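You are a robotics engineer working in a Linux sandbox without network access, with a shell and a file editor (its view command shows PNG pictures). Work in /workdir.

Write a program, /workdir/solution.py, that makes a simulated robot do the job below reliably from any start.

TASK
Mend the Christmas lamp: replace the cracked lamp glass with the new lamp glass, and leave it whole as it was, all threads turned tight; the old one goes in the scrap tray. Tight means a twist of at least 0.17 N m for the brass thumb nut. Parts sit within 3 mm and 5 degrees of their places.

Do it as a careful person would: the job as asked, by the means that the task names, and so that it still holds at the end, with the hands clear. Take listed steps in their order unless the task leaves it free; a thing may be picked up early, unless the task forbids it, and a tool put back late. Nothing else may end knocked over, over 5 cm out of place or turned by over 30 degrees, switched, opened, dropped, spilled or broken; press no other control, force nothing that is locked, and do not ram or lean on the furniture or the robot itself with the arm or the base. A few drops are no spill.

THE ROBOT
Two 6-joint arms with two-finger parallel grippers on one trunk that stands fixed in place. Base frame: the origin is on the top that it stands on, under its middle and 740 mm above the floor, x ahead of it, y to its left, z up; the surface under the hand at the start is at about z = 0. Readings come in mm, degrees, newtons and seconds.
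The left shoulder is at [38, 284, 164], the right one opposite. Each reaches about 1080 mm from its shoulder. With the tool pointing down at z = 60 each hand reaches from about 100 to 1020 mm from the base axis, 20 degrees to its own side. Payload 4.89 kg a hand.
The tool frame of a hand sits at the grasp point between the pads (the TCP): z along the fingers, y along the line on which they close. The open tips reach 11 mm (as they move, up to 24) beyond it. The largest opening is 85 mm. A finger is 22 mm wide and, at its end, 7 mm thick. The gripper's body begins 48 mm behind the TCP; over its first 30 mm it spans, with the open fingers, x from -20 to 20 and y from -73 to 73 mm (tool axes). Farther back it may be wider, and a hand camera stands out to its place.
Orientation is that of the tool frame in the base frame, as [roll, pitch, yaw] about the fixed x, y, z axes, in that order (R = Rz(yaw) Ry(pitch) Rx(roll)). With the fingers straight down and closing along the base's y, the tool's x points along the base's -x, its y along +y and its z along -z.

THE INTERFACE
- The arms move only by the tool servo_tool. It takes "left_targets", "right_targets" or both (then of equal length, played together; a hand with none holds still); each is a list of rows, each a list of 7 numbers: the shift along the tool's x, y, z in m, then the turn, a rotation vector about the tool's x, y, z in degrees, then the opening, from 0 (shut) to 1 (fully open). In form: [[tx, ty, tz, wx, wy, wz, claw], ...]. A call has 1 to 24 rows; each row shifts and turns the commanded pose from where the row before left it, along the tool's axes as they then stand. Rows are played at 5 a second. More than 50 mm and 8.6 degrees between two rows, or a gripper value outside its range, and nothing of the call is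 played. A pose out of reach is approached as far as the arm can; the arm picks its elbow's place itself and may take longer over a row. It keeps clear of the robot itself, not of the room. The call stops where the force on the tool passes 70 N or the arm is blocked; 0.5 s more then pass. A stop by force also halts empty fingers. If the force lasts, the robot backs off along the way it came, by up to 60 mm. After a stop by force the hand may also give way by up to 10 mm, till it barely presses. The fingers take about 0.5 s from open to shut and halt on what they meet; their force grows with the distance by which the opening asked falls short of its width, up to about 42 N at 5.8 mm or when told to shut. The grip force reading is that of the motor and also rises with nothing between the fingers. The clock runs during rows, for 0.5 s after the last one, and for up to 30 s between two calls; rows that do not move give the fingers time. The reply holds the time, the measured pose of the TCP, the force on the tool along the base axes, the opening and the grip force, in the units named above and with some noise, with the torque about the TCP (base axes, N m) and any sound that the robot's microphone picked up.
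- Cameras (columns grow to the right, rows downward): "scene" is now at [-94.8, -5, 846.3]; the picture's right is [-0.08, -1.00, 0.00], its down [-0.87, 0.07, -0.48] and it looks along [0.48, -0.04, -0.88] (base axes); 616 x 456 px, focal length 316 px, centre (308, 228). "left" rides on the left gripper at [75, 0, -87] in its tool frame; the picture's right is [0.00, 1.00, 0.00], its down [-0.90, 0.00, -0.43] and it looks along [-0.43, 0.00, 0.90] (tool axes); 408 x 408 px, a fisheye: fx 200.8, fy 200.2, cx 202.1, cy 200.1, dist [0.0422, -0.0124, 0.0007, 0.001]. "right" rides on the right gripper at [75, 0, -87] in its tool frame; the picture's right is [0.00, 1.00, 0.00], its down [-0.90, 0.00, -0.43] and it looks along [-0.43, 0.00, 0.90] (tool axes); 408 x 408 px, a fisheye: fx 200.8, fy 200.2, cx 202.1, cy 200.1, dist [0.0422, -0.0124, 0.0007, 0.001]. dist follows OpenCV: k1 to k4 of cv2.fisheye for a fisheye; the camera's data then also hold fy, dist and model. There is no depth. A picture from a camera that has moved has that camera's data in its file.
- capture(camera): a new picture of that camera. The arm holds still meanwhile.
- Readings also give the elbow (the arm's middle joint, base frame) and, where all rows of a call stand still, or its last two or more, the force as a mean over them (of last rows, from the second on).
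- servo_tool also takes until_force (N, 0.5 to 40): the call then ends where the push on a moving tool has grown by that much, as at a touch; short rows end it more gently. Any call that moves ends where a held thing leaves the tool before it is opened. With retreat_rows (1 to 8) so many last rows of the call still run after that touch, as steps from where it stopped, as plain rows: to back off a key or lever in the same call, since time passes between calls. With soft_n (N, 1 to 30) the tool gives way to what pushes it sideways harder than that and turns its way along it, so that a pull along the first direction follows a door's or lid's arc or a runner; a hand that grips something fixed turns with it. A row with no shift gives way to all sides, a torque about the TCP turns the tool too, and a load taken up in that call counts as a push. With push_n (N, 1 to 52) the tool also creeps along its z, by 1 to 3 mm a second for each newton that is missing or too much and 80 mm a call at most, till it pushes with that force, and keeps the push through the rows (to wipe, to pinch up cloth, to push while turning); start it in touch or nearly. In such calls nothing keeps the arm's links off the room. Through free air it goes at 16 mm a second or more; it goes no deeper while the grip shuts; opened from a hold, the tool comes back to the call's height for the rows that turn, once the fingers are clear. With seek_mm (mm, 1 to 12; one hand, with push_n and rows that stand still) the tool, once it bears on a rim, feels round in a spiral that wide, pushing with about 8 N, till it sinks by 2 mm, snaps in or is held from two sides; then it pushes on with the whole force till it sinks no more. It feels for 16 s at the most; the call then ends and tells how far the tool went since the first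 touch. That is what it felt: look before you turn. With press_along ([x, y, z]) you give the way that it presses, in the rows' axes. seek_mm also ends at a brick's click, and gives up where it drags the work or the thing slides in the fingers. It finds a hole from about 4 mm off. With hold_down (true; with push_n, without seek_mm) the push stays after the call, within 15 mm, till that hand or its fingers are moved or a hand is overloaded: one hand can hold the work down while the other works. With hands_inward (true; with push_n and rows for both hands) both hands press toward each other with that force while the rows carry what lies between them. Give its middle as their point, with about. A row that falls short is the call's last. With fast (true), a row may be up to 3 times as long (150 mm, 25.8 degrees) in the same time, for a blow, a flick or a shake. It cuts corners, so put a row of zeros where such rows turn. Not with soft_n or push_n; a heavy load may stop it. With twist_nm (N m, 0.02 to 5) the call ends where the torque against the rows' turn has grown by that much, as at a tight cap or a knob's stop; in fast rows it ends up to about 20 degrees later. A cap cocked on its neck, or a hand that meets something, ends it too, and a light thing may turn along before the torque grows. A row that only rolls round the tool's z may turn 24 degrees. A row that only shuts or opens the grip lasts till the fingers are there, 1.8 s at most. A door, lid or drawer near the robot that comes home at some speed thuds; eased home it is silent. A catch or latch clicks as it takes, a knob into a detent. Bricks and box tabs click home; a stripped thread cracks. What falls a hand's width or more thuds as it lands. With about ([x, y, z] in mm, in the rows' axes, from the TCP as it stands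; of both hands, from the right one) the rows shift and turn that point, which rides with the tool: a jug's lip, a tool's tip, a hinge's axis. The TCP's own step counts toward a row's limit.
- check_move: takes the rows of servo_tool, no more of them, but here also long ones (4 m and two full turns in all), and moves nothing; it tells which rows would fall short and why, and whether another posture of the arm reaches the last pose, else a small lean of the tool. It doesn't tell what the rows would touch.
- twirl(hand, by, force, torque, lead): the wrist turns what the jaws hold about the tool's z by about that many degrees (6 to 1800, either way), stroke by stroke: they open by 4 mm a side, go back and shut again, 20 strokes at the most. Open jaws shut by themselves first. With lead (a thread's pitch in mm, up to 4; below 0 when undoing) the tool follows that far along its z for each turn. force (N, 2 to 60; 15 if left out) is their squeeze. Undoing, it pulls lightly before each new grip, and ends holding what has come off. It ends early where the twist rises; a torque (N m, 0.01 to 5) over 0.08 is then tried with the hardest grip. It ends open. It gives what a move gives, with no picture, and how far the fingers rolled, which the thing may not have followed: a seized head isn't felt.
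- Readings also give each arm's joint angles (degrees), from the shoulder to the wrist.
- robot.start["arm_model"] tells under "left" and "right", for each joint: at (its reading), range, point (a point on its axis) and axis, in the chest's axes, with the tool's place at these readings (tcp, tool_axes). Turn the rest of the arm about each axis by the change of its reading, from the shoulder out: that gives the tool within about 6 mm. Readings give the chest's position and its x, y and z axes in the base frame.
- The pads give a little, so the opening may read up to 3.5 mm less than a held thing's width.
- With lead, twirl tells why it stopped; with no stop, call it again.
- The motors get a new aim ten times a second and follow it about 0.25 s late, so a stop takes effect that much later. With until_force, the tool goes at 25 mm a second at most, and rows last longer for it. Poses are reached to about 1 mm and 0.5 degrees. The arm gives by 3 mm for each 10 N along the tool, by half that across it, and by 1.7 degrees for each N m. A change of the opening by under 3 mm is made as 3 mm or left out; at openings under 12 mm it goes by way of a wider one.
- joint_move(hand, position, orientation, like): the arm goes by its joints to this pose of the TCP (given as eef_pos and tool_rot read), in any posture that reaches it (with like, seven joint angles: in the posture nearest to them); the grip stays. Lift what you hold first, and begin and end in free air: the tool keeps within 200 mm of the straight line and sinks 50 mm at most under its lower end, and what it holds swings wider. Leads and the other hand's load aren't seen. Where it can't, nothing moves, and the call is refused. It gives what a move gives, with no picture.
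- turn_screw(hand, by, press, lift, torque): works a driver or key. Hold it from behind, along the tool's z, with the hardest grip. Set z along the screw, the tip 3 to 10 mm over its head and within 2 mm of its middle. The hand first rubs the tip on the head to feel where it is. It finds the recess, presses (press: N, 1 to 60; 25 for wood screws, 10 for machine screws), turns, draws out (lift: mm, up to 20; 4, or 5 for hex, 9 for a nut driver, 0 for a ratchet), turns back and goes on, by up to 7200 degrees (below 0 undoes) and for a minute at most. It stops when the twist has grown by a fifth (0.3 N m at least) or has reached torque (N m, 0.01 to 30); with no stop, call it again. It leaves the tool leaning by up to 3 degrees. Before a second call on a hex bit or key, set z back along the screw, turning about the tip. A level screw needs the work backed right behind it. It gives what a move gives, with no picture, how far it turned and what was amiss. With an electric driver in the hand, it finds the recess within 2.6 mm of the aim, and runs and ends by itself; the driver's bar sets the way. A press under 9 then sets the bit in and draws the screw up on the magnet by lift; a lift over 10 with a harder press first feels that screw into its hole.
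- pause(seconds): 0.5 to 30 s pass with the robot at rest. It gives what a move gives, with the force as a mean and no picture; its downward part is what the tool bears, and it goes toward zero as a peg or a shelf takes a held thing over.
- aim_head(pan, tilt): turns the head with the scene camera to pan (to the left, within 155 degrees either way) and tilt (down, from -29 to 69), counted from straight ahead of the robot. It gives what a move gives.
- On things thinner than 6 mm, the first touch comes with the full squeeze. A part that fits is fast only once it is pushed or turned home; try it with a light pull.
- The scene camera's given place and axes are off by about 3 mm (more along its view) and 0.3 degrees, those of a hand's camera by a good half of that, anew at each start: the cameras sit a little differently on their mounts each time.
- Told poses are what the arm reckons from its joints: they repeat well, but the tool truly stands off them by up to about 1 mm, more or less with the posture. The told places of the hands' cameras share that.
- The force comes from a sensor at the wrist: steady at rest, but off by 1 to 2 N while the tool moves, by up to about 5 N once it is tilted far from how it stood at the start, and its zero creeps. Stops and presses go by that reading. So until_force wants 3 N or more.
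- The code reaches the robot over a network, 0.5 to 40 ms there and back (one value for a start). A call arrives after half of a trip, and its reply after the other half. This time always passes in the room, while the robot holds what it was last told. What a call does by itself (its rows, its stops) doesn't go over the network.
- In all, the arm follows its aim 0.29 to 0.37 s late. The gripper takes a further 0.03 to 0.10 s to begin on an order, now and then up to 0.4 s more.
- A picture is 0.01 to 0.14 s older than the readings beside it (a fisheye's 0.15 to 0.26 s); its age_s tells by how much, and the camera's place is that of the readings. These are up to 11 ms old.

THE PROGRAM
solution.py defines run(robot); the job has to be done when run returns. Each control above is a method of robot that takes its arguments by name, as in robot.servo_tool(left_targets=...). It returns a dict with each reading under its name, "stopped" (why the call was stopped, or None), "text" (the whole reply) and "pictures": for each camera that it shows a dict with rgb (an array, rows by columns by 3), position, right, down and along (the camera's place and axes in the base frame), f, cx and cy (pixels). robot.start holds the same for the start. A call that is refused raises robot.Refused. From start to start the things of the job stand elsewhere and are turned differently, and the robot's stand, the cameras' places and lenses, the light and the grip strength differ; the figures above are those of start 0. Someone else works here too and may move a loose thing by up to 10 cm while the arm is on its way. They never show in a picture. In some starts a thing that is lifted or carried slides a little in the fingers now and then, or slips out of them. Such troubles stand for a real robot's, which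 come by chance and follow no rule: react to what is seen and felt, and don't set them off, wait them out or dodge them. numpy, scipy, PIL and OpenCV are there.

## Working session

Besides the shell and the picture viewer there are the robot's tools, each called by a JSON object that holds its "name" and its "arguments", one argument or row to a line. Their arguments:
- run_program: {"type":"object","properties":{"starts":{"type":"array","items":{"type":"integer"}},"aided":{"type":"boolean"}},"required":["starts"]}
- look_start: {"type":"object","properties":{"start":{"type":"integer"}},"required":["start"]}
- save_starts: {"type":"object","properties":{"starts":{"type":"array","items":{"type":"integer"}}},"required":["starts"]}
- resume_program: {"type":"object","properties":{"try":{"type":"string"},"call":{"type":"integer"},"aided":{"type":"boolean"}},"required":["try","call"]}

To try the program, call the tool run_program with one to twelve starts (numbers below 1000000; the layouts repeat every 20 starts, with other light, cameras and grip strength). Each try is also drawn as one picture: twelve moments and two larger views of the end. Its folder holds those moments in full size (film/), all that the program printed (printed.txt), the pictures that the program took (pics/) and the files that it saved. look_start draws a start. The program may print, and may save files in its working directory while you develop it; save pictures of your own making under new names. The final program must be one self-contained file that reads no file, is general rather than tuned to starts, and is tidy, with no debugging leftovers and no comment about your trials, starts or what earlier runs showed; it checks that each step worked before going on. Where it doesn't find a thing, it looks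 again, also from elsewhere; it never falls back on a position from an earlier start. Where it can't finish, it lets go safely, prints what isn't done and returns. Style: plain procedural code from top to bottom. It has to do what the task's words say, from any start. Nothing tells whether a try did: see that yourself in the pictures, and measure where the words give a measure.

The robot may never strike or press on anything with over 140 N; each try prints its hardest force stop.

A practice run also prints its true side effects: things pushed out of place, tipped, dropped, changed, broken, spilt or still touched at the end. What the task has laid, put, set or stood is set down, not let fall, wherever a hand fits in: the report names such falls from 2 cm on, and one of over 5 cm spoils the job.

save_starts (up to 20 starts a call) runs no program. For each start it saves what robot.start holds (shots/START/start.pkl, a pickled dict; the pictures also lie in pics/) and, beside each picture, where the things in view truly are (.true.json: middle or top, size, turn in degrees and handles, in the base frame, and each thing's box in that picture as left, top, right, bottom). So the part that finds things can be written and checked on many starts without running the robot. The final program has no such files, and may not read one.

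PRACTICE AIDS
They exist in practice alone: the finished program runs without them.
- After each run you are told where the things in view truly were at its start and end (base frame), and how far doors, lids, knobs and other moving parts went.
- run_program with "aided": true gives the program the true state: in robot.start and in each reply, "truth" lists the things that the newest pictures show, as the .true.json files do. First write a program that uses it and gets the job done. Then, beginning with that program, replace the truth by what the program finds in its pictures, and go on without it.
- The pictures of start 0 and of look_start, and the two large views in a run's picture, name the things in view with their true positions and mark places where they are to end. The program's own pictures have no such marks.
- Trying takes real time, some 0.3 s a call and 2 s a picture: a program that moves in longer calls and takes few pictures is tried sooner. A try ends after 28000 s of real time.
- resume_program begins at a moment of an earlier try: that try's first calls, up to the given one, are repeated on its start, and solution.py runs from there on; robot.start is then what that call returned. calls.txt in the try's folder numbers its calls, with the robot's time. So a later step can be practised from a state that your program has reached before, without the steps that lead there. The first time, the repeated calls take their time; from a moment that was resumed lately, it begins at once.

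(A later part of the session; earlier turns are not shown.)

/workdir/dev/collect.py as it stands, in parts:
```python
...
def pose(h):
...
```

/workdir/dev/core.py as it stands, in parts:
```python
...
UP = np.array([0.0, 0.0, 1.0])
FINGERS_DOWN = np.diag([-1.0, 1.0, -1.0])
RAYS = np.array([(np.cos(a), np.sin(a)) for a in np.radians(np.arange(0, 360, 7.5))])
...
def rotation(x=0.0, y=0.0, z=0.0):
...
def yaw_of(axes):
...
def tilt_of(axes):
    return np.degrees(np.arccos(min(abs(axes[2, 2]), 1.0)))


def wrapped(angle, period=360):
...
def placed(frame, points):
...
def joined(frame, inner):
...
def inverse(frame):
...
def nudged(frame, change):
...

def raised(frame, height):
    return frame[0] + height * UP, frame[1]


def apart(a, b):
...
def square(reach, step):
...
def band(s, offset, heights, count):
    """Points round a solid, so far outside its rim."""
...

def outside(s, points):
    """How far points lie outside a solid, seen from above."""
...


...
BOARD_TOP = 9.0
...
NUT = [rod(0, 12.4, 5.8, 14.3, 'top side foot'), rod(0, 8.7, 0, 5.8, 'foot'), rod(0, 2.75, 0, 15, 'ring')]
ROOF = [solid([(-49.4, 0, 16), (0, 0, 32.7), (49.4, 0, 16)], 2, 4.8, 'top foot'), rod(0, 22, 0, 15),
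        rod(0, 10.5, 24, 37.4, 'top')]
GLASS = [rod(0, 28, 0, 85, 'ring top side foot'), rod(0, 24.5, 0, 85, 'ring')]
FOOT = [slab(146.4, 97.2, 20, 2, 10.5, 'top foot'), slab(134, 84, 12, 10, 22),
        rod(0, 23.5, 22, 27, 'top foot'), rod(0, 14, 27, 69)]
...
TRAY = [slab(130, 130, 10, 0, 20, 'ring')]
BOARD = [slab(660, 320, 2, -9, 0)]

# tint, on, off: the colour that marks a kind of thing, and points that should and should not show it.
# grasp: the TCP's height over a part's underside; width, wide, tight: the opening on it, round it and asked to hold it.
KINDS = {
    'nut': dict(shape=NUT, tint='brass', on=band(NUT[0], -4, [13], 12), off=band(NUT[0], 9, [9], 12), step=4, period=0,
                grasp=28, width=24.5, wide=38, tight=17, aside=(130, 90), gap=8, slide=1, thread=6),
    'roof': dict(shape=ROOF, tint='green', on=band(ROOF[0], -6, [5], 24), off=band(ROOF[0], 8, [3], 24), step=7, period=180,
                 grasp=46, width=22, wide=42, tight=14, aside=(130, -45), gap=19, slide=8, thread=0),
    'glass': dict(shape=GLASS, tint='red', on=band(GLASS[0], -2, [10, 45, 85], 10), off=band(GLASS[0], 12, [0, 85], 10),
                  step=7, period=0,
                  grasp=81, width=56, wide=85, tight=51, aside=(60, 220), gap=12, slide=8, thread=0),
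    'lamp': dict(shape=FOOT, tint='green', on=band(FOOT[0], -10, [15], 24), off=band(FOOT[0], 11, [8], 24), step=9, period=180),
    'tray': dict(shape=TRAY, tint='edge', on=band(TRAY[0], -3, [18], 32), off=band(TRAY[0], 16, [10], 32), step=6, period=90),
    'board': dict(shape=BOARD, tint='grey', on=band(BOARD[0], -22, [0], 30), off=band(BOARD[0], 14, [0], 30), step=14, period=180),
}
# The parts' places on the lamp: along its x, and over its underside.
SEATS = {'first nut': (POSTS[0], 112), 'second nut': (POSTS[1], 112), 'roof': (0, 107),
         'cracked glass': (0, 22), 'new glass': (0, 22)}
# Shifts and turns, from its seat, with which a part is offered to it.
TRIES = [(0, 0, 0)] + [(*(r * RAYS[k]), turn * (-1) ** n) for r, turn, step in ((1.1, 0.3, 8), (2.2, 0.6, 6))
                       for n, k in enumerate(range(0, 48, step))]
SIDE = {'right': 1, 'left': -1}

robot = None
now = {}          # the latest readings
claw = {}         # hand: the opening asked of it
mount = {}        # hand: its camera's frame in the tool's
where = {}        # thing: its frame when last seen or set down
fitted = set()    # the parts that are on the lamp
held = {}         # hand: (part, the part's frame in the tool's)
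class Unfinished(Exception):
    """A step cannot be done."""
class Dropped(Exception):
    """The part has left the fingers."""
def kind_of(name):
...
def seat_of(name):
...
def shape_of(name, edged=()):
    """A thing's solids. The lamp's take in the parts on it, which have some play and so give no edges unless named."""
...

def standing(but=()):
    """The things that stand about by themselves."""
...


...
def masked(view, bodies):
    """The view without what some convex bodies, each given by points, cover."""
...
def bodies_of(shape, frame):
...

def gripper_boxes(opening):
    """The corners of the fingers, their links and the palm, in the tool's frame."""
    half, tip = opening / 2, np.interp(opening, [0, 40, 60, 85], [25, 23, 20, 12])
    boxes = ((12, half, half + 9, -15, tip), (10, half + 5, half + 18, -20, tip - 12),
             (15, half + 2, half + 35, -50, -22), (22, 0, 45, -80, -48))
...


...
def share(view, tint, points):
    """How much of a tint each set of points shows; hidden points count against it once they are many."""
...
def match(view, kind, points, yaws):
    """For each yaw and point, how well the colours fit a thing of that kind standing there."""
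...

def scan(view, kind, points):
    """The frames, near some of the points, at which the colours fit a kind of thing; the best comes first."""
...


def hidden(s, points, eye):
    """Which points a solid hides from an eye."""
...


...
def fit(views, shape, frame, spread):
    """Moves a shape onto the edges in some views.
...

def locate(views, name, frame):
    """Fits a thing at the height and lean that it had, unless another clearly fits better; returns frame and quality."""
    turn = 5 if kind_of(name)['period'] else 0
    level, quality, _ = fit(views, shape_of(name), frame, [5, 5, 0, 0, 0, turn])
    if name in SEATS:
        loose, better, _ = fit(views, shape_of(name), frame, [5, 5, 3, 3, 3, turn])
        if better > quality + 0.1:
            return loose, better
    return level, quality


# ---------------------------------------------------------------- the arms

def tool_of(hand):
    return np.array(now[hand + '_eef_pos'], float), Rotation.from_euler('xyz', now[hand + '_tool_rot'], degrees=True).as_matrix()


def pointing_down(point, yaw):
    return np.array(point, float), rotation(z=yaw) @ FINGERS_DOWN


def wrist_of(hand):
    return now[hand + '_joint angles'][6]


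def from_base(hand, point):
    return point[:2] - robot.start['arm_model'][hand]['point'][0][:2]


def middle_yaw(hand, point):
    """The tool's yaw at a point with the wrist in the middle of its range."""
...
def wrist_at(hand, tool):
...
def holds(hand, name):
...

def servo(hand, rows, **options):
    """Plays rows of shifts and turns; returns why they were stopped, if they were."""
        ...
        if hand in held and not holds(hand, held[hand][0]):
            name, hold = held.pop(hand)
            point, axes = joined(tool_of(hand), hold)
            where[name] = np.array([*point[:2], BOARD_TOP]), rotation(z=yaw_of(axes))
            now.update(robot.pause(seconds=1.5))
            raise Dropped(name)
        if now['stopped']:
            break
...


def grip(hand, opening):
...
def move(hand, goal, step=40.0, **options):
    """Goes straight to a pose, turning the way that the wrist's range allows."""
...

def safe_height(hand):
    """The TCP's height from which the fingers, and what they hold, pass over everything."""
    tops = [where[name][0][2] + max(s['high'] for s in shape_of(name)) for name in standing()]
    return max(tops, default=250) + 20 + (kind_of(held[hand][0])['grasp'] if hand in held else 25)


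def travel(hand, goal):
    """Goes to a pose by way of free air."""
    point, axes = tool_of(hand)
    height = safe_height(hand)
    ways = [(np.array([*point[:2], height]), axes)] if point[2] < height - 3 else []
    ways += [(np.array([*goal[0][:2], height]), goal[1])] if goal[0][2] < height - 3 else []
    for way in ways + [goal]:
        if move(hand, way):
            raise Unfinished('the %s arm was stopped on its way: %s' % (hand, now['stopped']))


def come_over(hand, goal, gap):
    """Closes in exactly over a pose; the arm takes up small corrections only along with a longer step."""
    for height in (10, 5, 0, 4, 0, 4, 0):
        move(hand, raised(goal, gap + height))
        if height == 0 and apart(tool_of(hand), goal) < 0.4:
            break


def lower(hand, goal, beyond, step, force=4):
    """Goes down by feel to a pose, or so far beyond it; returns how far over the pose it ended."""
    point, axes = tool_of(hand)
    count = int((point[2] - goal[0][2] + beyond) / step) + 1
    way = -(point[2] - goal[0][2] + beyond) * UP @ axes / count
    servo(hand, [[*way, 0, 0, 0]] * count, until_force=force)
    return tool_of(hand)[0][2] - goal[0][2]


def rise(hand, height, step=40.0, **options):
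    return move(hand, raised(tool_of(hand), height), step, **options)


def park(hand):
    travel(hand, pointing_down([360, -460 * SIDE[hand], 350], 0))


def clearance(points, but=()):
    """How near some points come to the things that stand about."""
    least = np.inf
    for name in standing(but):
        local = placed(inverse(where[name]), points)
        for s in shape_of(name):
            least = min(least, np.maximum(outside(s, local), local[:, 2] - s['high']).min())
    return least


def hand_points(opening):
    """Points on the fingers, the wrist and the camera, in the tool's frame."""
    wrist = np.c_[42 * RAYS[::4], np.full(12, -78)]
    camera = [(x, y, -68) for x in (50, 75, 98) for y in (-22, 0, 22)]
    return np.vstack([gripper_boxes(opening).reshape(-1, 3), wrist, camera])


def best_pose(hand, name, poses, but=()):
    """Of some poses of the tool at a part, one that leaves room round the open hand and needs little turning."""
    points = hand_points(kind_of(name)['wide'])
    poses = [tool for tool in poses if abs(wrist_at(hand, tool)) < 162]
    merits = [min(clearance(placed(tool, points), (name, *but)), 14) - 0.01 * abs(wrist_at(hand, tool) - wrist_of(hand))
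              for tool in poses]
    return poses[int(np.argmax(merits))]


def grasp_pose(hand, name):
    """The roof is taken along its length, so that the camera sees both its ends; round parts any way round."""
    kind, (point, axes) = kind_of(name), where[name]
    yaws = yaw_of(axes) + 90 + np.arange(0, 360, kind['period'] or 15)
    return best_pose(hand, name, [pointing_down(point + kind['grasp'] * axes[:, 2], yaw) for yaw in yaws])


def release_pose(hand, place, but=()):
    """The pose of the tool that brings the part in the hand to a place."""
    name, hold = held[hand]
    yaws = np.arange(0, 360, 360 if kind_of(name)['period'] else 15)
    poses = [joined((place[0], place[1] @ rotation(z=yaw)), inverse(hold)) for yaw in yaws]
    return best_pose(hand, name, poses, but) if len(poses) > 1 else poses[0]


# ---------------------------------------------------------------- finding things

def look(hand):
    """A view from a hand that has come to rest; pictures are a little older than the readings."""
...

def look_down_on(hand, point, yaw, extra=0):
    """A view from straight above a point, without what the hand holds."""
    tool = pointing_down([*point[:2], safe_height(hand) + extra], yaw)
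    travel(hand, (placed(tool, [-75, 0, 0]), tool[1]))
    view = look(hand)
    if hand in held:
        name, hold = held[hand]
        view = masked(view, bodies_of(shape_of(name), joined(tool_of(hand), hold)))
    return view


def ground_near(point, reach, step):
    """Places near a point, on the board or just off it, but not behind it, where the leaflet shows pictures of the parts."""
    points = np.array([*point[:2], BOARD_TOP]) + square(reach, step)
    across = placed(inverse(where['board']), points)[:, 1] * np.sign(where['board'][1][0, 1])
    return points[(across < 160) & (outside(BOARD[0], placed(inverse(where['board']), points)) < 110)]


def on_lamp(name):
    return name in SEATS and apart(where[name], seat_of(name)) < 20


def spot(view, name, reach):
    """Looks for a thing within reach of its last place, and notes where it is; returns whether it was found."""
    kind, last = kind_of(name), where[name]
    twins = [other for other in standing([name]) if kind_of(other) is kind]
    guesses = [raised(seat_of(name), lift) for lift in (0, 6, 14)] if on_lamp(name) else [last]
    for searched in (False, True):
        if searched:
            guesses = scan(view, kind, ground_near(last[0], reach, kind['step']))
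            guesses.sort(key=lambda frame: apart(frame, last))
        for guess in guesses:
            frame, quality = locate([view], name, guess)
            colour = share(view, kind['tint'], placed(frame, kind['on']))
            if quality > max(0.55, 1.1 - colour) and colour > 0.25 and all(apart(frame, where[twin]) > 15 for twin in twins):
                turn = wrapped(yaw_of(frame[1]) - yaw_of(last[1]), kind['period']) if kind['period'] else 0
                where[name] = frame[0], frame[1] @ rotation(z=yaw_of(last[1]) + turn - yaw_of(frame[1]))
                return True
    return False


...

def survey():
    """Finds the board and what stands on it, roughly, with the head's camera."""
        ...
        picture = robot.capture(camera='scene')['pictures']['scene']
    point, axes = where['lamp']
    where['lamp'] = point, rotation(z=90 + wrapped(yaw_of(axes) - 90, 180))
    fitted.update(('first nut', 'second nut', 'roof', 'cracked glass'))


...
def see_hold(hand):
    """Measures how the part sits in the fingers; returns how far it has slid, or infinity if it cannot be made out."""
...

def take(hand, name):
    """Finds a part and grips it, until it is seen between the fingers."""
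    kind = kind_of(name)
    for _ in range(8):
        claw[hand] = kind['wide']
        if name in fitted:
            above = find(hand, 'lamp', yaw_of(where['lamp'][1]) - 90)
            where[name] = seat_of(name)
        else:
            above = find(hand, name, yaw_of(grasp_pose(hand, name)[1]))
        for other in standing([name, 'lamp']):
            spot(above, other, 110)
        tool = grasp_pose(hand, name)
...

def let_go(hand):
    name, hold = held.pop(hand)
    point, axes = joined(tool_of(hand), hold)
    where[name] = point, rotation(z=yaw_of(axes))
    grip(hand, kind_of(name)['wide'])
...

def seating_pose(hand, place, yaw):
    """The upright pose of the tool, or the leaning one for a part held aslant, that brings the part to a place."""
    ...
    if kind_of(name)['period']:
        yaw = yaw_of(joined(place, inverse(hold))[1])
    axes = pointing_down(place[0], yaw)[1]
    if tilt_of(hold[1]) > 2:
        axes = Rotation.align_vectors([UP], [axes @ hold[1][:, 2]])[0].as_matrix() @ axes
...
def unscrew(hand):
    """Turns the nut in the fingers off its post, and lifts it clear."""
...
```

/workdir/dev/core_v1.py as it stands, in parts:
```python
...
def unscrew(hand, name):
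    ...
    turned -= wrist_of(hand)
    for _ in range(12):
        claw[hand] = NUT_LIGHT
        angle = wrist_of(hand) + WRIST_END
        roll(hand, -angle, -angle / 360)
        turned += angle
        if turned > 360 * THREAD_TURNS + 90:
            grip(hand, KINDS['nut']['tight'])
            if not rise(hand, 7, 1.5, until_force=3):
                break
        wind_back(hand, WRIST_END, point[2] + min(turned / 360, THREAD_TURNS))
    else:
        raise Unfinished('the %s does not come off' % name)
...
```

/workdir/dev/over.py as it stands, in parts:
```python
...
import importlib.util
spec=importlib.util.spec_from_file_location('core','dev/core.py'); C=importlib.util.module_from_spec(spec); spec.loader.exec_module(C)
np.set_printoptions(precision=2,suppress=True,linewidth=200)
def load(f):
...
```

View /workdir/pics/a.png

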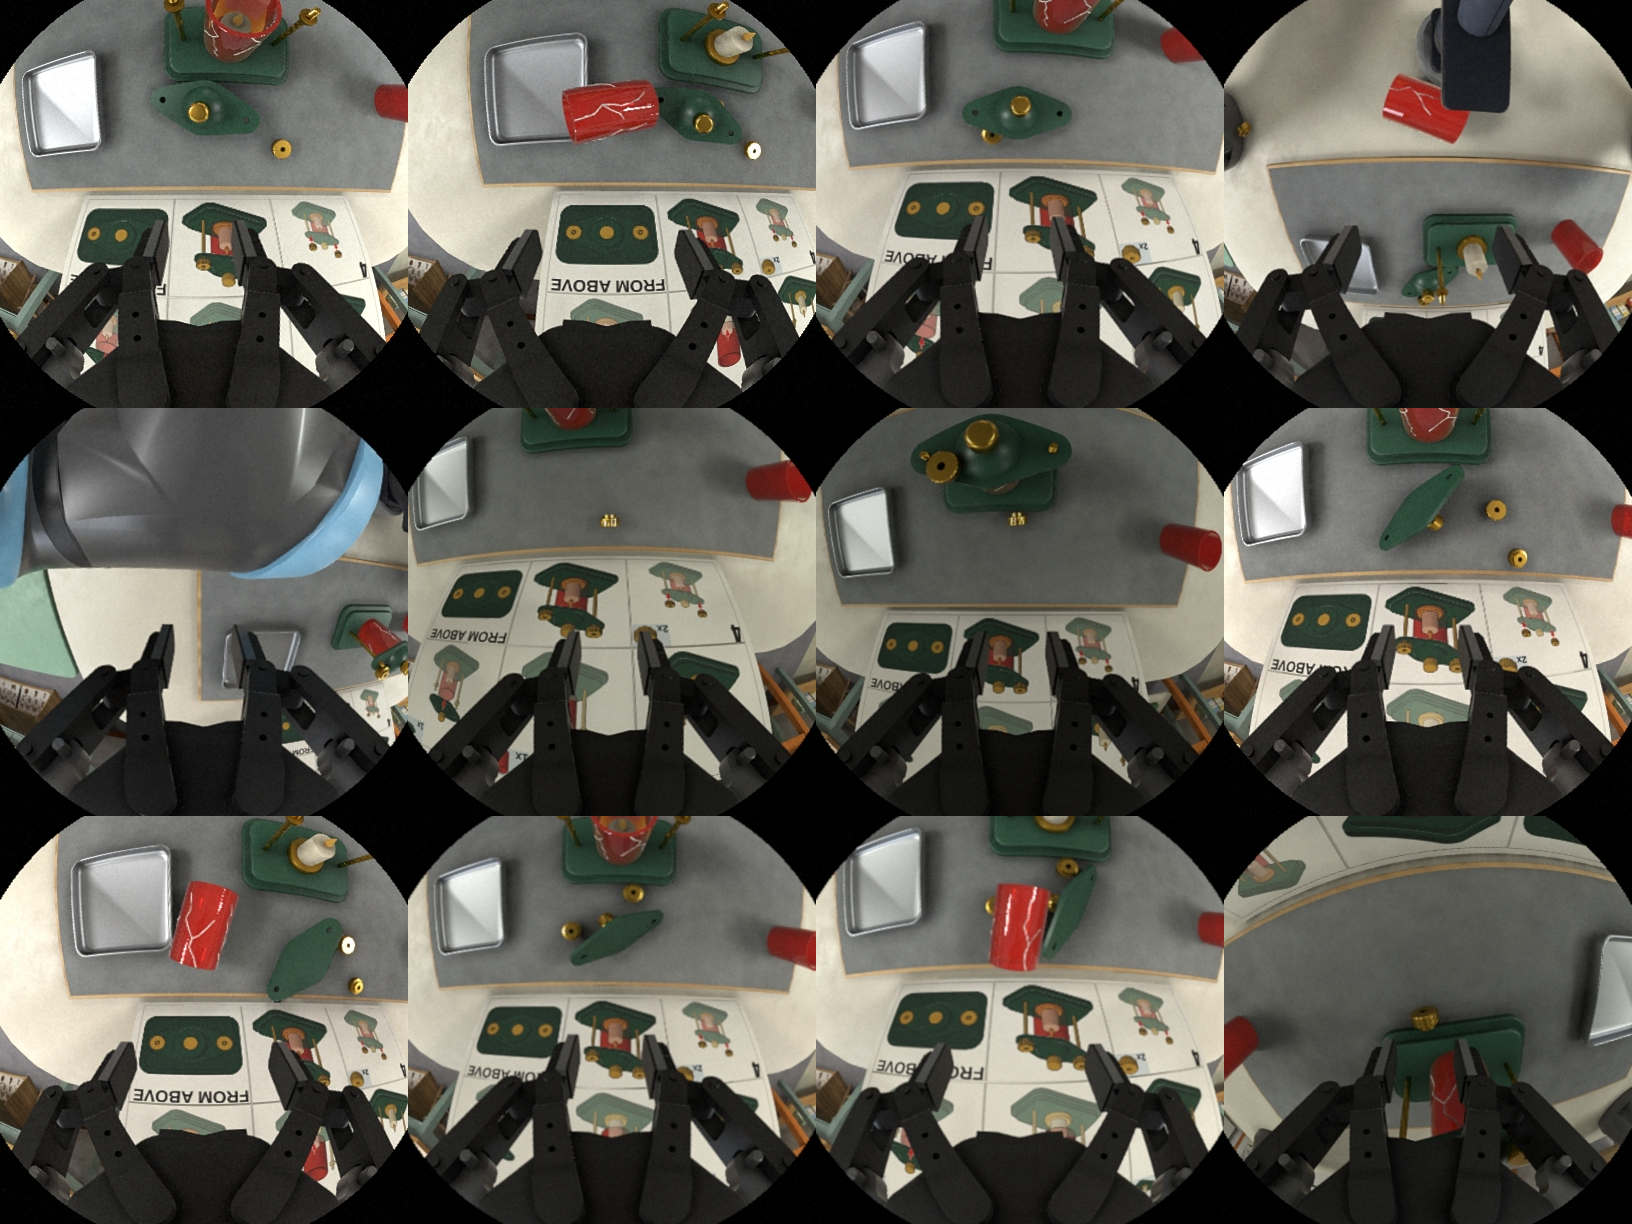

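```bash
cd /workdir && cp dev/core.py dev/core_v3.py && python3 - <<'E'
s=open('dev/core.py').read()
def rep(a,b,n=1):
    global s
    assert s.count(a)>=1,a
    assert n==0 or s.count(a)==n,(a,s.count(a))
    s=s.replace(a,b)
def block(start,end,new):
    global s
    i=s.index(start); j=s.index(end,i+1) if end else len(s)
    s=s[:i]+new+s[j:]

rep("""    return np.degrees(np.arccos(min(abs(axes[2, 2]), 1.0)))
""","""    return np.degrees(np.arccos(np.clip(axes[2, 2], -1, 1)))


def angle_between(axes, other):
    return np.degrees(Rotation.from_matrix(axes.T @ other).magnitude())
""")
rep("""def raised(frame, height):
    return frame[0] + height * UP, frame[1]
""","""def raised(frame, height, up=UP):
    return frame[0] + height * up, frame[1]
""")
rep('''def outside(s, points):''','''def hull_of(shape):
    return np.vstack([band(s, 0, [s['low'], s['high']], 16) for s in shape])


def foot_of(points):
    """The place on which a body, given by points, rests: under its middle, at the height of its lowest point."""
    return np.array([*(points.min(0) + points.max(0))[:2] / 2, points[:, 2].min()])


def lying(shape, tip):
    """The frame of a shape that rests on the origin, tipped about its x axis."""
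    return -foot_of(hull_of(shape) @ rotation(x=tip).T), rotation(x=tip)


def outside(s, points):''')

block("# tint, on, off:","# The parts' places on the lamp",'''# tint, on, off: the colour that marks a kind of thing, and points that should and should not show it.
# step, period: the spacing of the places where it is looked for; the turn after which it looks the same (0: round).
# tips: the angles about its x axis at which it can rest.
KINDS = {
    'nut': dict(shape=NUT, tint='brass', on=band(NUT[0], -4, [13], 12), off=band(NUT[0], 9, [9], 12),
                step=4, period=0, tips=(0, 180, 90)),
    'roof': dict(shape=ROOF, tint='green', on=band(ROOF[0], -6, [5], 24), off=band(ROOF[0], 8, [3], 24),
                 step=7, period=180, tips=(0, 125)),
    'glass': dict(shape=GLASS, tint='red', on=band(GLASS[0], -2, [10, 45, 85], 10), off=band(GLASS[0], 12, [-6, 91], 10),
                  step=7, period=0, tips=(0, 90)),
    'lamp': dict(shape=FOOT, tint='green', on=band(FOOT[0], -10, [15], 24), off=band(FOOT[0], 11, [8], 24),
                 step=9, period=180, tips=(0,)),
    'tray': dict(shape=TRAY, tint='edge', on=band(TRAY[0], -3, [18], 32), off=band(TRAY[0], 16, [10], 32),
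                 step=6, period=90, tips=(0,)),
    'board': dict(shape=BOARD, tint='grey', on=band(BOARD[0], -22, [0], 30), off=band(BOARD[0], 14, [0], 30),
                  step=14, period=180, tips=(0,)),
}
# grasp, core: the height over a part's underside of the TCP, and of the point that is pinched when it is taken aslant.
# width, wide, tight: the opening on it, round it, and asked to hold it.
# aside: where, from the lamp, it is best laid aside.
# gap: how far over its seat it is lined up; slide: how far it may slide in the fingers; thread: its turns, of 1 mm.
KINDS['nut'].update(grasp=28, core=9.5, width=24.5, wide=38, tight=17, aside=(130, 90), gap=8, slide=1, thread=6)
KINDS['roof'].update(grasp=46, core=31, width=22, wide=42, tight=14, aside=(130, -45), gap=19, slide=8, thread=0)
KINDS['glass'].update(grasp=81, core=42.5, width=56, wide=85, tight=51, aside=(60, 220), gap=12, slide=8, thread=0)
''')
block("TRIES = [","SIDE = ",'''TRIES = [(0, 0, 0)] + [(*(radius * RAYS[k]), turn * (-1) ** n) for radius, turn, step in ((0.8, 0.3, 8), (1.5, 0.4, 6), (2.3, 0.5, 6))
                       for n, k in enumerate(range(0, 48, step))]
LEANS = (-20, 60)     # how far a hand near the board can lean: with its camera down, and up
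''')

rep('''def standing(but=()):''','''def body_of(name, frame):
    return placed(frame, hull_of(shape_of(name)))


def behind(points):
    """How far points lie behind the board's far edge, where the leaflet stands, leaning back."""
    return placed(inverse(where['board']), points)[..., 1] * np.sign(where['board'][1][0, 1]) - 160


def standing(but=()):''')

rep('''def gripper_boxes(opening):
    """The corners of the fingers, their links and the palm, in the tool's frame."""
    half, tip = opening / 2, np.interp(opening, [0, 40, 60, 85], [25, 23, 20, 12])
''','''def tip_length(opening):
    return np.interp(opening, [0, 40, 60, 85], [25, 23, 20, 12])


def gripper_boxes(opening):
    """The corners of the fingers, their links and the palm, in the tool's frame."""
    half, tip = opening / 2, tip_length(opening)
''')

block("def scan(view","def hidden(",'''def scan(view, kind, points, tip=0):
    """The frames, near some of the points, at which the colours fit a kind of thing so tipped; the best comes first."""
    rest = lying(kind['shape'], tip) if tip else (np.zeros(3), np.eye(3))
    kind = dict(kind, on=placed(rest, kind['on']), off=placed(rest, kind['off']), period=360 if tip % 180 else kind['period'])
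    yaws = np.arange(0, kind['period'] or 1, 10)
    scores = match(view, kind, points, yaws)
    best, found = scores.max(0), []
    while len(found) < 5 and best.max(initial=0) > 0.35:
        k = best.argmax()
        best[np.linalg.norm(points - points[k], axis=1) < 5 * kind['step']] = 0
        near = points[k] + square(kind['step'], kind['step'] / 4)
        turns = yaws[scores[:, k].argmax()] + np.arange(-6, 7, 2 if kind['period'] else 99)
        fine = match(view, kind, near, turns)
        weight = np.exp((fine - fine.max()) / 0.02)
        weight /= weight.sum()
        found.append((fine.max(), (weight.sum(0) @ near, rotation(z=weight.sum(1) @ turns))))
    return [joined(frame, rest) for score, frame in sorted(found, key=lambda f: -f[0]) if score > 0.55]


''')

block("def locate(","# ---------------------------------------------------------------- the arms",'''def locate(views, name, frame):
    """Fits a thing at the height and lean that it had, unless another clearly fits better; returns frame and quality."""
    level, quality, _ = fit(views, shape_of(name), frame, [5, 5, 0, 0, 0, 5])
    if name in SEATS and quality < 0.9:
        loose, better, _ = fit(views, shape_of(name), frame, [5, 5, 3, 3, 3, 5])
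        if better > quality + 0.1:
            return loose, better
    return level, quality


def identify(views, name, frame):
    """Locates a loose part, trying the other ways in which it could lie there if it does not fit well."""
    shape, ground = shape_of(name), foot_of(body_of(name, frame))
    frame, quality = locate(views, name, frame)
    if quality > 0.8:
        return frame, quality
    guesses = [frame, raised(frame, 10), raised(frame, 20), raised(frame, -10)]
    guesses += [joined((ground, rotation(z=yaw)), lying(shape, tip)) for tip in kind_of(name)['tips']
                for yaw in range(0, 360 if tip % 180 else kind_of(name)['period'] or 1, 30)]
    for guess in guesses:
        other, better = locate(views, name, fit(views, shape, guess, [5, 5, 5, 10, 10, 10])[0])
        level, plain = locate(views, name, guess)
        other, better = (level, plain) if plain > better - 0.1 else (other, better)
        if better > quality + 0.05:
            frame, quality = other, better
    return frame, quality


''')

rep('''            name, hold = held.pop(hand)
            point, axes = joined(tool_of(hand), hold)
            where[name] = np.array([*point[:2], BOARD_TOP]), rotation(z=yaw_of(axes))
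            now.update(robot.pause(seconds=1.5))
            raise Dropped(name)
''','''            name = forget_hold(hand, BOARD_TOP)
            now.update(robot.pause(seconds=2))
            raise Dropped(name)
''')
rep('''def servo(hand, rows''','''def forget_hold(hand, height):
    """Notes that the part in the hand now stands under it, at a height; returns its name."""
    name, hold = held.pop(hand)
    frame = joined(tool_of(hand), hold)
    where[name] = np.array([*foot_of(body_of(name, frame))[:2], height]), rotation(z=yaw_of(frame[1]))
    return name


def servo(hand, rows''')

block("def safe_height(","def rise(",'''def safe_height(hand):
    """The TCP's height from which the fingers, and what they hold, pass over everything."""
    tops = [body_of(name, where[name])[:, 2].max() for name in standing()]
    return max(tops, default=250) + 20 + (body_of(*held[hand])[:, 2].max() if hand in held else 25)


def travel(hand, goal):
    """Goes to a pose by way of free air, and leans only over the two ends."""
    height, ends = safe_height(hand), []
    for point, axes in (tool_of(hand), goal):
        over = np.array([*point[:2], max(point[2], height)])
        ends.append([(over, axes)] + [pointing_down(over, yaw_of(axes))] * int(tilt_of(axes) < 165))
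    for way in ends[0] + ends[1][::-1] + [goal]:
        point, axes = tool_of(hand)
        if (np.linalg.norm(way[0] - point) > 3 or angle_between(way[1], axes) > 2) and move(hand, way):
            raise Unfinished('the %s arm was stopped on its way: %s' % (hand, now['stopped']))


def beside(hand, goal, up):
    """How far the TCP is from the line that leads down to a pose."""
    return np.linalg.norm(np.cross(tool_of(hand)[0] - goal[0], up))


def come_over(hand, goal, gap, up=UP):
    """Closes in exactly over a pose; the arm takes up small corrections only along with a longer step."""
    for height in (10, 5, 0, 4, 0, 4, 0):
        move(hand, raised(goal, gap + height, up))
        if height == 0 and beside(hand, goal, up) < 0.4:
            break


def lower(hand, goal, beyond, step, force=4, up=UP):
    """Goes down by feel to a pose, or so far beyond it, provided that it is over it; returns how far over it it ended."""
    point, axes = tool_of(hand)
    if beside(hand, goal, up) < 5 and angle_between(axes, goal[1]) < 5:
        depth = (point - goal[0]) @ up + beyond
        count = int(depth / step) + 1
        servo(hand, [[*(-depth * up @ axes / count), 0, 0, 0]] * count, until_force=force)
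    return (tool_of(hand)[0] - goal[0]) @ up


''')

block("def clearance(","# ---------------------------------------------------------------- finding things",'''def clearance(points, but=()):
    """How near some points come to the leaflet and to the things that stand about."""
    least = 0.9 * (8 + 0.5 * points[:, 2] - behind(points)).min()
    for name in standing(but):
        local = placed(inverse(where[name]), points)
        for s in shape_of(name):
            least = min(least, np.max([outside(s, local), local[:, 2] - s['high'], s['low'] - local[:, 2]], axis=0).min())
    return least


def hand_points(opening):
    """Points on the fingers, the wrist and the camera, in the tool's frame."""
    wrist = [np.c_[42 * RAYS[::4], np.full(12, z)] for z in (-78, -130, -180)]
    camera = [(x, y, -68) for x in (50, 75, 98) for y in (-22, 0, 22)]
    return np.vstack([gripper_boxes(opening).reshape(-1, 3), *wrist, camera])


def arm_clearance(hand, tool):
    """How near the housings of the arm's last three joints come to the things, the board and the trunk."""
    wrist = placed(tool, [0, 0, -242])
    across = rotation(z=middle_yaw(hand, wrist))[:, 1]
    link = np.cross(across, tool[1][:, 2])
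    corner = wrist + 100 * link / np.linalg.norm(link)
    joints = np.array([wrist, corner, corner - SIDE[hand] * 127 * across])
    return min(clearance(joints), joints[:, 2].min() - BOARD_TOP, wrist[0] - 100) - 58


def best_pose(hand, choices, points, but=(), enough=14):
    """Of some poses of the tool, each with a cost, the one that best leaves room round some points and needs little turning."""
    choices = [(tool, cost + 0.01 * abs(wrist_at(hand, tool) - wrist_of(hand))
                + 99 * (abs(wrist_at(hand, tool)) > np.interp(tilt_of(tool[1]), [120, 175], [100, 162]))) for tool, cost in choices]
    best, choice = -np.inf, None
    for tool, cost in sorted(choices, key=lambda c: c[1]):
        if enough - cost < best:
            break
        room = min(clearance(placed(tool, points), but), arm_clearance(hand, tool), enough)
        merit = room + 6 * min(room - 3, 0) - cost
        if merit > best:
            best, choice = merit, tool
    return choice


def grasp_pose(hand, name, failed=()):
    """A part is taken along its axis, or aslant where it has tipped or something is in the way.

    The roof is taken along its length, so that the camera sees both its ends; round parts any way round."""
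    kind, frame = kind_of(name), where[name]
    fingers = gripper_boxes(kind['width'])[:2].reshape(-1, 3)
    floor, choices = foot_of(body_of(name, frame))[2], []
    for spin in range(90, 450, kind['period'] or 15):
        for slant in [0] if on_seat(name) else range(-180, 180, 5):
            axes = frame[1] @ rotation(z=spin) @ FINGERS_DOWN @ rotation(y=slant)
            if axes[2, 2] < -0.8 and axes[2, 0] > -0.35 and abs(axes[2, 1]) < 0.4:
                depth = tip_length(kind['width']) - 7 if slant else kind['grasp'] - kind['core']
                tool = placed(frame, [0, 0, kind['core']]) - depth * axes[:, 2], axes
                tool = raised(tool, max(floor + 1.5 - placed(tool, fingers)[:, 2].min(), 0), -axes[:, 2])
                cost = 14 * bool(slant) + 0.4 * abs(slant - np.clip(slant, *LEANS)) + 10 * (1 + axes[2, 2]) + 40 * abs(axes[2, 1])
                choices.append((tool, cost + 6 * sum(angle_between(axes, other) < 20 for other in failed)))
    if not choices:
        raise Unfinished('the %s lies so that it cannot be gripped' % name)
    return best_pose(hand, choices, hand_points(kind['wide']), [name, 'lamp'] if on_seat(name) else [name])


def release_pose(hand, place, but=()):
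    """The pose of the tool that brings the part in the hand to a place."""
    name, hold = held[hand]
    choices = [(joined(nudged(place, [0, 0, 0, 0, 0, yaw]), inverse(hold)), 0) for yaw in range(0, 360, kind_of(name)['period'] or 15)]
    return best_pose(hand, choices, hand_points(kind_of(name)['wide']), but)


def aside_pose(hand):
    """A pose that sets the part on a free place of the board, as nearly upright as the hand can lean."""
    name, hold = held[hand]
    kind, body, choices = kind_of(name), body_of(name, hold), []
    lean = np.clip(np.degrees(np.arctan2(hold[1][0, 2], -hold[1][2, 2])), *LEANS)
    places = placed(where['board'], square(290, 20))
    for yaw in yaw_of(where['lamp'][1]) + np.arange(0, 360, 30):
        axes = rotation(z=yaw) @ FINGERS_DOWN @ rotation(y=lean)
        foot = foot_of(body @ axes.T)
        margins = -outside(BOARD[0], placed(inverse(where['board']), places[:, None] + body[::2] @ axes.T - foot)).max(1)
        costs = 0.1 * np.linalg.norm((places - where['lamp'][0])[:, :2] - kind['aside'], axis=1) + np.maximum(25 - margins, 0)
        choices += [((place - foot, axes), cost) for place, cost in zip(places[margins > 5], costs[margins > 5])]
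    return best_pose(hand, choices, np.vstack([body, hand_points(kind['wide'])]), enough=35)


''')

block("def look_down_on(","def survey(",'''def look_down_on(hand, point, yaw, extra=0):
    """A view from straight above a point, without what the hand holds."""
    tool = pointing_down([*point[:2], safe_height(hand) + extra], yaw)
    tool = placed(tool, [-75, 0, 0]), tool[1]
    travel(hand, raised(tool, max(2 * behind(tool[0]) + 90 - tool[0][2], 0)))
    view = look(hand)
    if hand in held:
        name, hold = held[hand]
        view = masked(view, bodies_of(shape_of(name), joined(tool_of(hand), hold)))
    return view


def ground_near(point, reach, step):
    """Places near a point, on the board or the table, but not behind the board: the leaflet shows pictures of the parts."""
    points = np.array([*point[:2], 0]) + square(reach, step)
    off = outside(BOARD[0], placed(inverse(where['board']), points))
    return (points + np.outer(off < 0, BOARD_TOP * UP))[(behind(points) < 0) & (off < 200)]


def on_seat(name):
    return name in SEATS and np.linalg.norm((where[name][0] - seat_of(name)[0]) * [1, 1, 0.2]) < 4 and tilt_of(where[name][1]) < 10


def rating(view, name, frame, quality):
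    """How sure it is that a view shows a thing at a frame; above zero will do. No part can lie within another thing."""
    colour = share(view, kind_of(name)['tint'], placed(frame, kind_of(name)['on']))
    if name in SEATS and apart(frame, seat_of(name)) > 4:
        if clearance(body_of(name, frame).mean(0, keepdims=True), [name, 'tray']) < 0:
            return -1
    return min(quality - 0.55, quality + colour - 1.1, 4 * (colour - 0.25))


def spot(view, name, reach, tipped=True):
    """Looks for a thing within reach of its last place, and notes where it is; returns whether it was found."""
    kind, last = kind_of(name), where[name]
    near_lamp = name in SEATS and apart(last, where['lamp']) < 110
    guesses = [last] + [raised(seat_of(name), lift) for lift in (0, 6, 14) if near_lamp]
    for searched in (False, True):
        if searched:
            points = ground_near(last[0], reach, kind['step'])
            on_top = [placed(where['lamp'], square(70, kind['step']) + [0, 0, height]) for height in (22, 112) if near_lamp]
            guesses = [frame for tip in kind['tips'][:None if tipped else 1] for frame in scan(view, kind, np.vstack([points, *on_top]), tip)]
        fits = [locate([view], name, guess) for guess in guesses]
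        ratings = [rating(view, name, *found) - 0.0002 * apart(found[0], last) for found in fits]
        if max(ratings, default=-1) > 0:
            frame = fits[int(np.argmax(ratings))][0]
            turned_round = name == 'lamp' and frame[1][:, 0] @ last[1][:, 0] < 0
            where[name] = nudged(frame, [0, 0, 0, 0, 0, 180 * turned_round])
            return True
    return False


def find(hand, name, yaw):
    """Finds a thing from above, or else from higher up, other sides and other places; returns the view that shows it."""
    place = where[name][0]
    outlooks = [(place, 0, 0, 130), (place, 0, 0, 130), (place, 90, 60, 200), (place, -90, 60, 200), (place, 180, 130, 300)]
    outlooks += [(placed(where['board'], [x, 0, 0]), turn - yaw, 100, 700) for x in (0, -250, 250) for turn in (0, 120, -120)]
    for point, turn, extra, reach in outlooks:
        last, middle = where[name], middle_yaw(hand, point)
        view = look_down_on(hand, point, middle + np.clip(wrapped(yaw + turn - middle), -150, 150), extra)
        if spot(view, name, reach):
            if apart(where[name], last) > 25 or extra:
                view = look_down_on(hand, foot_of(body_of(name, where[name])), yaw)
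                if not spot(view, name, 40):
                    where[name] = last
                    continue
            return view
    raise Unfinished('the %s cannot be found' % name)


''')
rep('''    point, axes = where['lamp']
    where['lamp'] = point, rotation(z=90 + wrapped(yaw_of(axes) - 90, 180))
    fitted.update(('first nut', 'second nut', 'roof', 'cracked glass'))
''','''    fitted.update(('first nut', 'second nut', 'roof', 'cracked glass'))
''')

block("def take(","def seating_pose(",'''def aslant(hand):
    return tilt_of(held[hand][1][1]) < 173


def take(hand, name):
    """Finds a part and grips it, until it is seen or felt between the fingers."""
    kind, failed = kind_of(name), []
    for _ in range(8):
        claw[hand] = kind['wide']
        if name in fitted:
            above = find(hand, 'lamp', yaw_of(where['lamp'][1]) - 90)
            where[name] = seat_of(name)
        else:
            above = find(hand, name, yaw_of(grasp_pose(hand, name)[1]))
        for other in standing([name, 'lamp']):
            spot(above, other, 110, tipped=False)
        tool, expected = grasp_pose(hand, name, failed), where[name]
        up = -tool[1][:, 2]
        travel(hand, raised(tool, 35, up))
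        frame, quality = (locate if name in fitted else identify)([above, look(hand)], name, expected)
        if quality < 0.55:
            failed.append(tool[1])
            continue
        where[name] = frame
        if angle_between(frame[1], expected[1]) > 8 or np.linalg.norm(frame[0] - expected[0]) > 10:
            continue
        failed.append(tool[1])
        tool = joined(frame, joined(inverse(expected), tool))
        come_over(hand, tool, 15, up)
        if lower(hand, tool, 0, 4, 6, up) < 2:
            grip(hand, kind['tight'])
            if holds(hand, name):
                held[hand] = name, joined(inverse(tool_of(hand)), frame)
                if aslant(hand) or see_hold(hand) < 3:
                    fitted.discard(name)
                    return
                del held[hand]
            grip(hand, kind['wide'])
    raise Unfinished('the %s cannot be gripped' % name)


def let_go(hand, height):
    grip(hand, kind_of(forget_hold(hand, height))['wide'])
    rise(hand, 35)


def set_down(hand, tool, height):
    """Sets the part down at a pose of the tool, unless it meets something too early; returns whether it did."""
    travel(hand, raised(tool, 22))
    unsure = aslant(hand) or see_hold(hand) > 1
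    if lower(hand, tool, 10, 2) > (14 if unsure else 5):
        return False
    let_go(hand, height)
    return True


def put_aside(hand):
    """Sets the part down on a free place of the board; returns whether it stands there upright."""
    name, upright, tool = held[hand][0], not aslant(hand), aside_pose(hand)
    view = look_down_on(hand, tool[0], yaw_of(tool[1]))
    for other in standing(['lamp']):
        spot(view, other, 110, tipped=False)
    return set_down(hand, aside_pose(hand), BOARD_TOP) and upright


def put_in_tray(hand):
    name = held[hand][0]
    find(hand, 'tray', yaw_of(tool_of(hand)[1]))
    floor = raised(where['tray'], 4)
    if not set_down(hand, release_pose(hand, floor, ['tray']), floor[0][2]):
        return False
    find(hand, name, yaw_of(tool_of(hand)[1]))
    return apart(where[name], where['tray']) < 35


''')
rep("if tilt_of(hold[1]) > 2:","if tilt_of(hold[1]) < 178:")
rep("yaw = yaw_of(joined(place, inverse(hold))[1])","yaw += wrapped(yaw_of(joined(place, inverse(hold))[1]) - yaw, kind_of(name)['period'])")
rep('''        let_go(hand)
        frame, quality = locate([look(hand)], name, seat_of(name))
    fitted.add(name)
''','''        let_go(hand, place[0][2])
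        frame, quality = locate([look(hand)], name, seat_of(name))
    fitted.add(name)
''')
rep('''    for _ in range(8):
        try:
            if hand not in held:
                take(hand, name)
                if kind_of(name)['thread'] and on_lamp(name):
                    unscrew(hand)
            if put(hand):
                return
''','''    for _ in range(12):
        try:
            if hand not in held:
                take(hand, name)
                if kind_of(name)['thread'] and on_seat(name):
                    unscrew(hand)
            if aslant(hand):
                put_aside(hand)
            elif put(hand):
                return
''')
open('dev/core.py','w').write(s)
E
python3 -c "import runpy; runpy.run_path('dev/core.py')"; wc -l dev/core.py
```

```text
1020 dev/core.py
```

```bash
cd /workdir && sed -i "s/hand_points(kind\['wide'\]), \[name, 'lamp'\] if on_seat(name) else \[name\])/hand_points(kind['wide']), [name])/" dev/core.py && cat > dev/t9.py <<'E'
import sys,time; sys.path.insert(0,'dev')
from over import *
N={'first nut':'brass thumb nut','second nut':'brass thumb nut','roof':'lamp roof','cracked glass':'cracked lamp glass'}
cases=[(0,78,79,'roof'),(0,93,94,'cracked glass'),(1,88,89,'roof'),(1,98,99,'cracked glass'),(3,38,39,'second nut'),(3,38,40,'second nut'),(3,46,48,'second nut'),(3,54,56,'second nut'),(4,120,121,'cracked glass'),(5,57,58,'roof'),(5,63,64,'cracked glass'),(4,115,114,'roof')]
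for s in range(6):
  for f in sorted(glob.glob('runs/015_start%d/*drops*.pkl'%s)):
    d=pickle.load(open(f,'rb')); n=int(f.split('/')[-1][:3])
    if abs(d['r']['right_eef_pos'][2]-72)<3 and any(t.get('tilt')==180 and np.hypot(*(np.array(t['centre'][:2])-d['r']['right_eef_pos'][:2]))<5 for t in d['truth']): cases.append((s,n-2,n,'first nut' if 'second nut' in d['state']['fitted'] else 'second nut'))
ims=[]
for s,a,b,name in cases:
    B=load(glob.glob('runs/015_start%d/%03d*'%(s,b))[0]); A=load(glob.glob('runs/015_start%d/%03d*'%(s,a))[0])
    cam=A['view']['frame'][0]
    t=min([t for t in A['truth'] if t['name']==N[name] and 'centre' in t],key=lambda t:np.hypot(*(np.array(t['centre'][:2])-cam[:2])))
    for o in list(C.where):
        if o in N and o!=name and o not in C.fitted: del C.where[o]
    C.where[name]=np.array([cam[0]-20,cam[1]+15,9.]),np.eye(3)
    t0=time.time(); ok=C.spot(A['view'],name,130); t1=time.time(); f1=C.where[name]
    fr,q=C.identify([A['view'],B['view']],name,f1); t2=time.time()
    mid=lambda f:C.placed(f,[0,0,t['size'][2]/2])
    print(s,a,b,name,'true tilt',t['tilt'],'| spot',ok,mid(f1)-t['centre'],'%.0f'%C.tilt_of(f1[1]),'| id q %.2f'%q,mid(fr)-t['centre'],'%.0f'%C.tilt_of(fr[1]),'t %.1f %.1f'%(t1-t0,t2-t1))
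    ims.append(crop(B,t['centre'],40 if 'nut' in name else 100,5 if 'nut' in name else 2,[(C.shape_of(name),fr,(0,255,255))],'%d %d q%.2f'%(s,b,q)))
mont(ims[:16],'pics/a.png',4)
E
python3 dev/t9.py
```

```text
0 78 79 roof true tilt 13 | spot True [-1.82  5.49 -2.73] 2 | id q 0.87 [-0.41  1.21  0.35] 12 t 0.7 0.0
0 93 94 cracked glass true tilt 70 | spot False [-20.21  16.54   2.5 ] 0 | id q 0.29 [-15.65  15.49   5.55] 5 t 0.3 1.7
1 88 89 roof true tilt 14 | spot True [ 3.39 -2.64 -2.79] 2 | id q 0.94 [ 0.56 -0.43 -0.71] 12 t 0.6 0.0
1 98 99 cracked glass true tilt 90 | spot False [-18.8   14.47  23.5 ] 0 | id q 0.19 [-19.08  13.43   8.92] 90 t 0.3 1.7
3 38 39 second nut true tilt 90 | spot False [-23.19  14.49  -5.5 ] 0 | id q 0.13 [-16.65   7.81   4.5 ] 0 t 0.3 1.2
3 38 40 second nut true tilt 90 | spot False [-23.19  14.49  -5.5 ] 0 | id q 0.09 [-15.19  14.02  14.5 ] 0 t 0.3 1.2
3 46 48 second nut true tilt 90 | spot False [-22.98  15.1   -5.5 ] 0 | id q 0.09 [-14.88  14.21  14.5 ] 0 t 0.4 1.2
3 54 56 second nut true tilt 90 | spot True [-44.6 -55.8 106.5] 0 | id q 0.00 [-44.6 -55.8 106.5] 0 t 0.8 0.1
4 120 121 cracked glass true tilt 90 | spot True [0.07 0.06 0.92] 90 | id q 0.82 [ 0.5   0.35 -0.74] 91 t 0.3 1.6
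5 57 58 roof true tilt 125 | spot True [22.29 10.93 -2.65] 122 | id q 0.24 [20.22 12.64  3.92] 121 t 0.7 1.7
5 63 64 cracked glass true tilt 95 | spot True [ 0.83  0.17 -3.08] 90 | id q 0.81 [ 0.42 -0.05 -1.28] 93 t 0.3 0.0
4 115 114 roof true tilt 125 | spot True [-18.96 -15.74  -3.64] 122 | id q 0.89 [-0.97 -0.21 -1.31] 127 t 0.6 1.7
0 23 25 first nut true tilt 180 | spot True [-0.19  0.88 -0.5 ] 0 | id q 0.84 [-0.49  0.92 -0.5 ] 180 t 0.8 1.3
1 18 20 first nut true tilt 180 | spot True [-0.06 -0.68 -0.5 ] 0 | id q 0.83 [-0.59 -0.45 -3.11] 6 t 0.4 1.2
1 23 25 first nut true tilt 180 | spot True [ 0.27  0.3  -0.5 ] 0 | id q 0.84 [ 0.1  0.4 -0.5] 180 t 0.8 1.2
1 28 30 first nut true tilt 180 | spot True [ 0.35 -0.17 -0.5 ] 0 | id q 0.81 [ 0.12 -0.23 -0.5 ] 180 t 0.3 1.2
1 33 35 first nut true tilt 180 | spot True [-0.32  0.29 -0.5 ] 0 | id q 0.79 [-0.85  0.52 -2.9 ] 4 t 0.4 1.2
1 38 40 first nut true tilt 180 | spot True [-0.39  0.46 -0.5 ] 0 | id q 0.84 [-1.3   0.16 -2.54] 8 t 0.3 1.2
1 43 45 first nut true tilt 180 | spot True [ 0.59 -0.59 -0.5 ] 0 | id q 0.81 [ 0.42 -0.48 -0.5 ] 180 t 0.8 1.2
2 28 30 first nut true tilt 180 | spot True [ 0.1   0.65 -0.5 ] 0 | id q 0.82 [ 0.4   0.64 -0.5 ] 180 t 0.3 1.2
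3 23 25 second nut true tilt 180 | spot True [-0.18 -0.56 -0.5 ] 0 | id q 0.81 [ 0.21 -0.78 -0.5 ] 180 t 0.7 1.2
3 28 30 second nut true tilt 180 | spot True [-0.07  0.28 -0.5 ] 0 | id q 0.84 [-0.06  0.47 -0.5 ] 180 t 0.6 1.2
5 38 40 first nut true tilt 180 | spot True [ 0.65 -0.01 -0.5 ] 0 | id q 0.91 [ 0.68  0.38 -2.76] 5 t 0.5 1.2
5 43 45 first nut true tilt 180 | spot True [-0.16  0.64 -0.5 ] 0 | id q 0.91 [-0.19  0.7   0.73] 176 t 0.8 1.2
5 50 52 second nut true tilt 180 | spot True [-0.14  0.67 -0.5 ] 0 | id q 0.79 [ 0.14  0.6  -3.13] 2 t 0.8 1.3
```

```bash
cd /workdir && cat > dev/t10.py <<'E'
import sys,time; sys.path.insert(0,'dev')
from over import *
ims=[]
for s,ns in ((3,(38,39,40,41,42,43,46,48)),):
  for n in ns:
    A=load(glob.glob('runs/015_start%d/%03d*'%(s,n))[0])
    t=[t for t in A['truth'] if t.get('tilt')==90][0]
    best=None
    for yaw in range(0,360,15):
        g=C.joined((np.array([*t['centre'][:2],9.]),C.rotation(z=yaw)),C.lying(C.NUT,90))
        fr,q,_=C.fit([A['view']],C.NUT,g,[5,5,0,0,0,5])
        if best is None or q>best[1]: best=fr,q,yaw
    print(n,t['yaw'],best[2],best[1],C.share(A['view'],'brass',C.placed(best[0],C.KINDS['nut']['on'])),[len(C.scan(A['view'],C.KINDS['nut'],C.ground_near(best[0][0],30,4),tip)) for tip in (0,90)])
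    ims.append(crop(A,t['centre'],25,8,[(C.NUT,best[0],(255,255,0))],'%d q%.2f'%(n,best[1])))
mont(ims[:16],'pics/a.png',4)
E
python3 dev/t10.py
```

```text
38 94.0 105 0.8461538461538461 0.12360863 [0, 1]
39 94.0 90 0.8571428571428571 1.0 [1, 3]
40 94.0 105 1.0 1.0 [1, 3]
41 94.0 90 0.9285714285714286 1.0 [1, 2]
42 94.0 105 0.775 1.0 [1, 1]
43 94.0 105 0.7317073170731707 0.9822474 [1, 2]
46 -86.0 75 0.717948717948718 0.40210664 [0, 3]
48 -86.0 90 1.0 1.0 [1, 3]
```

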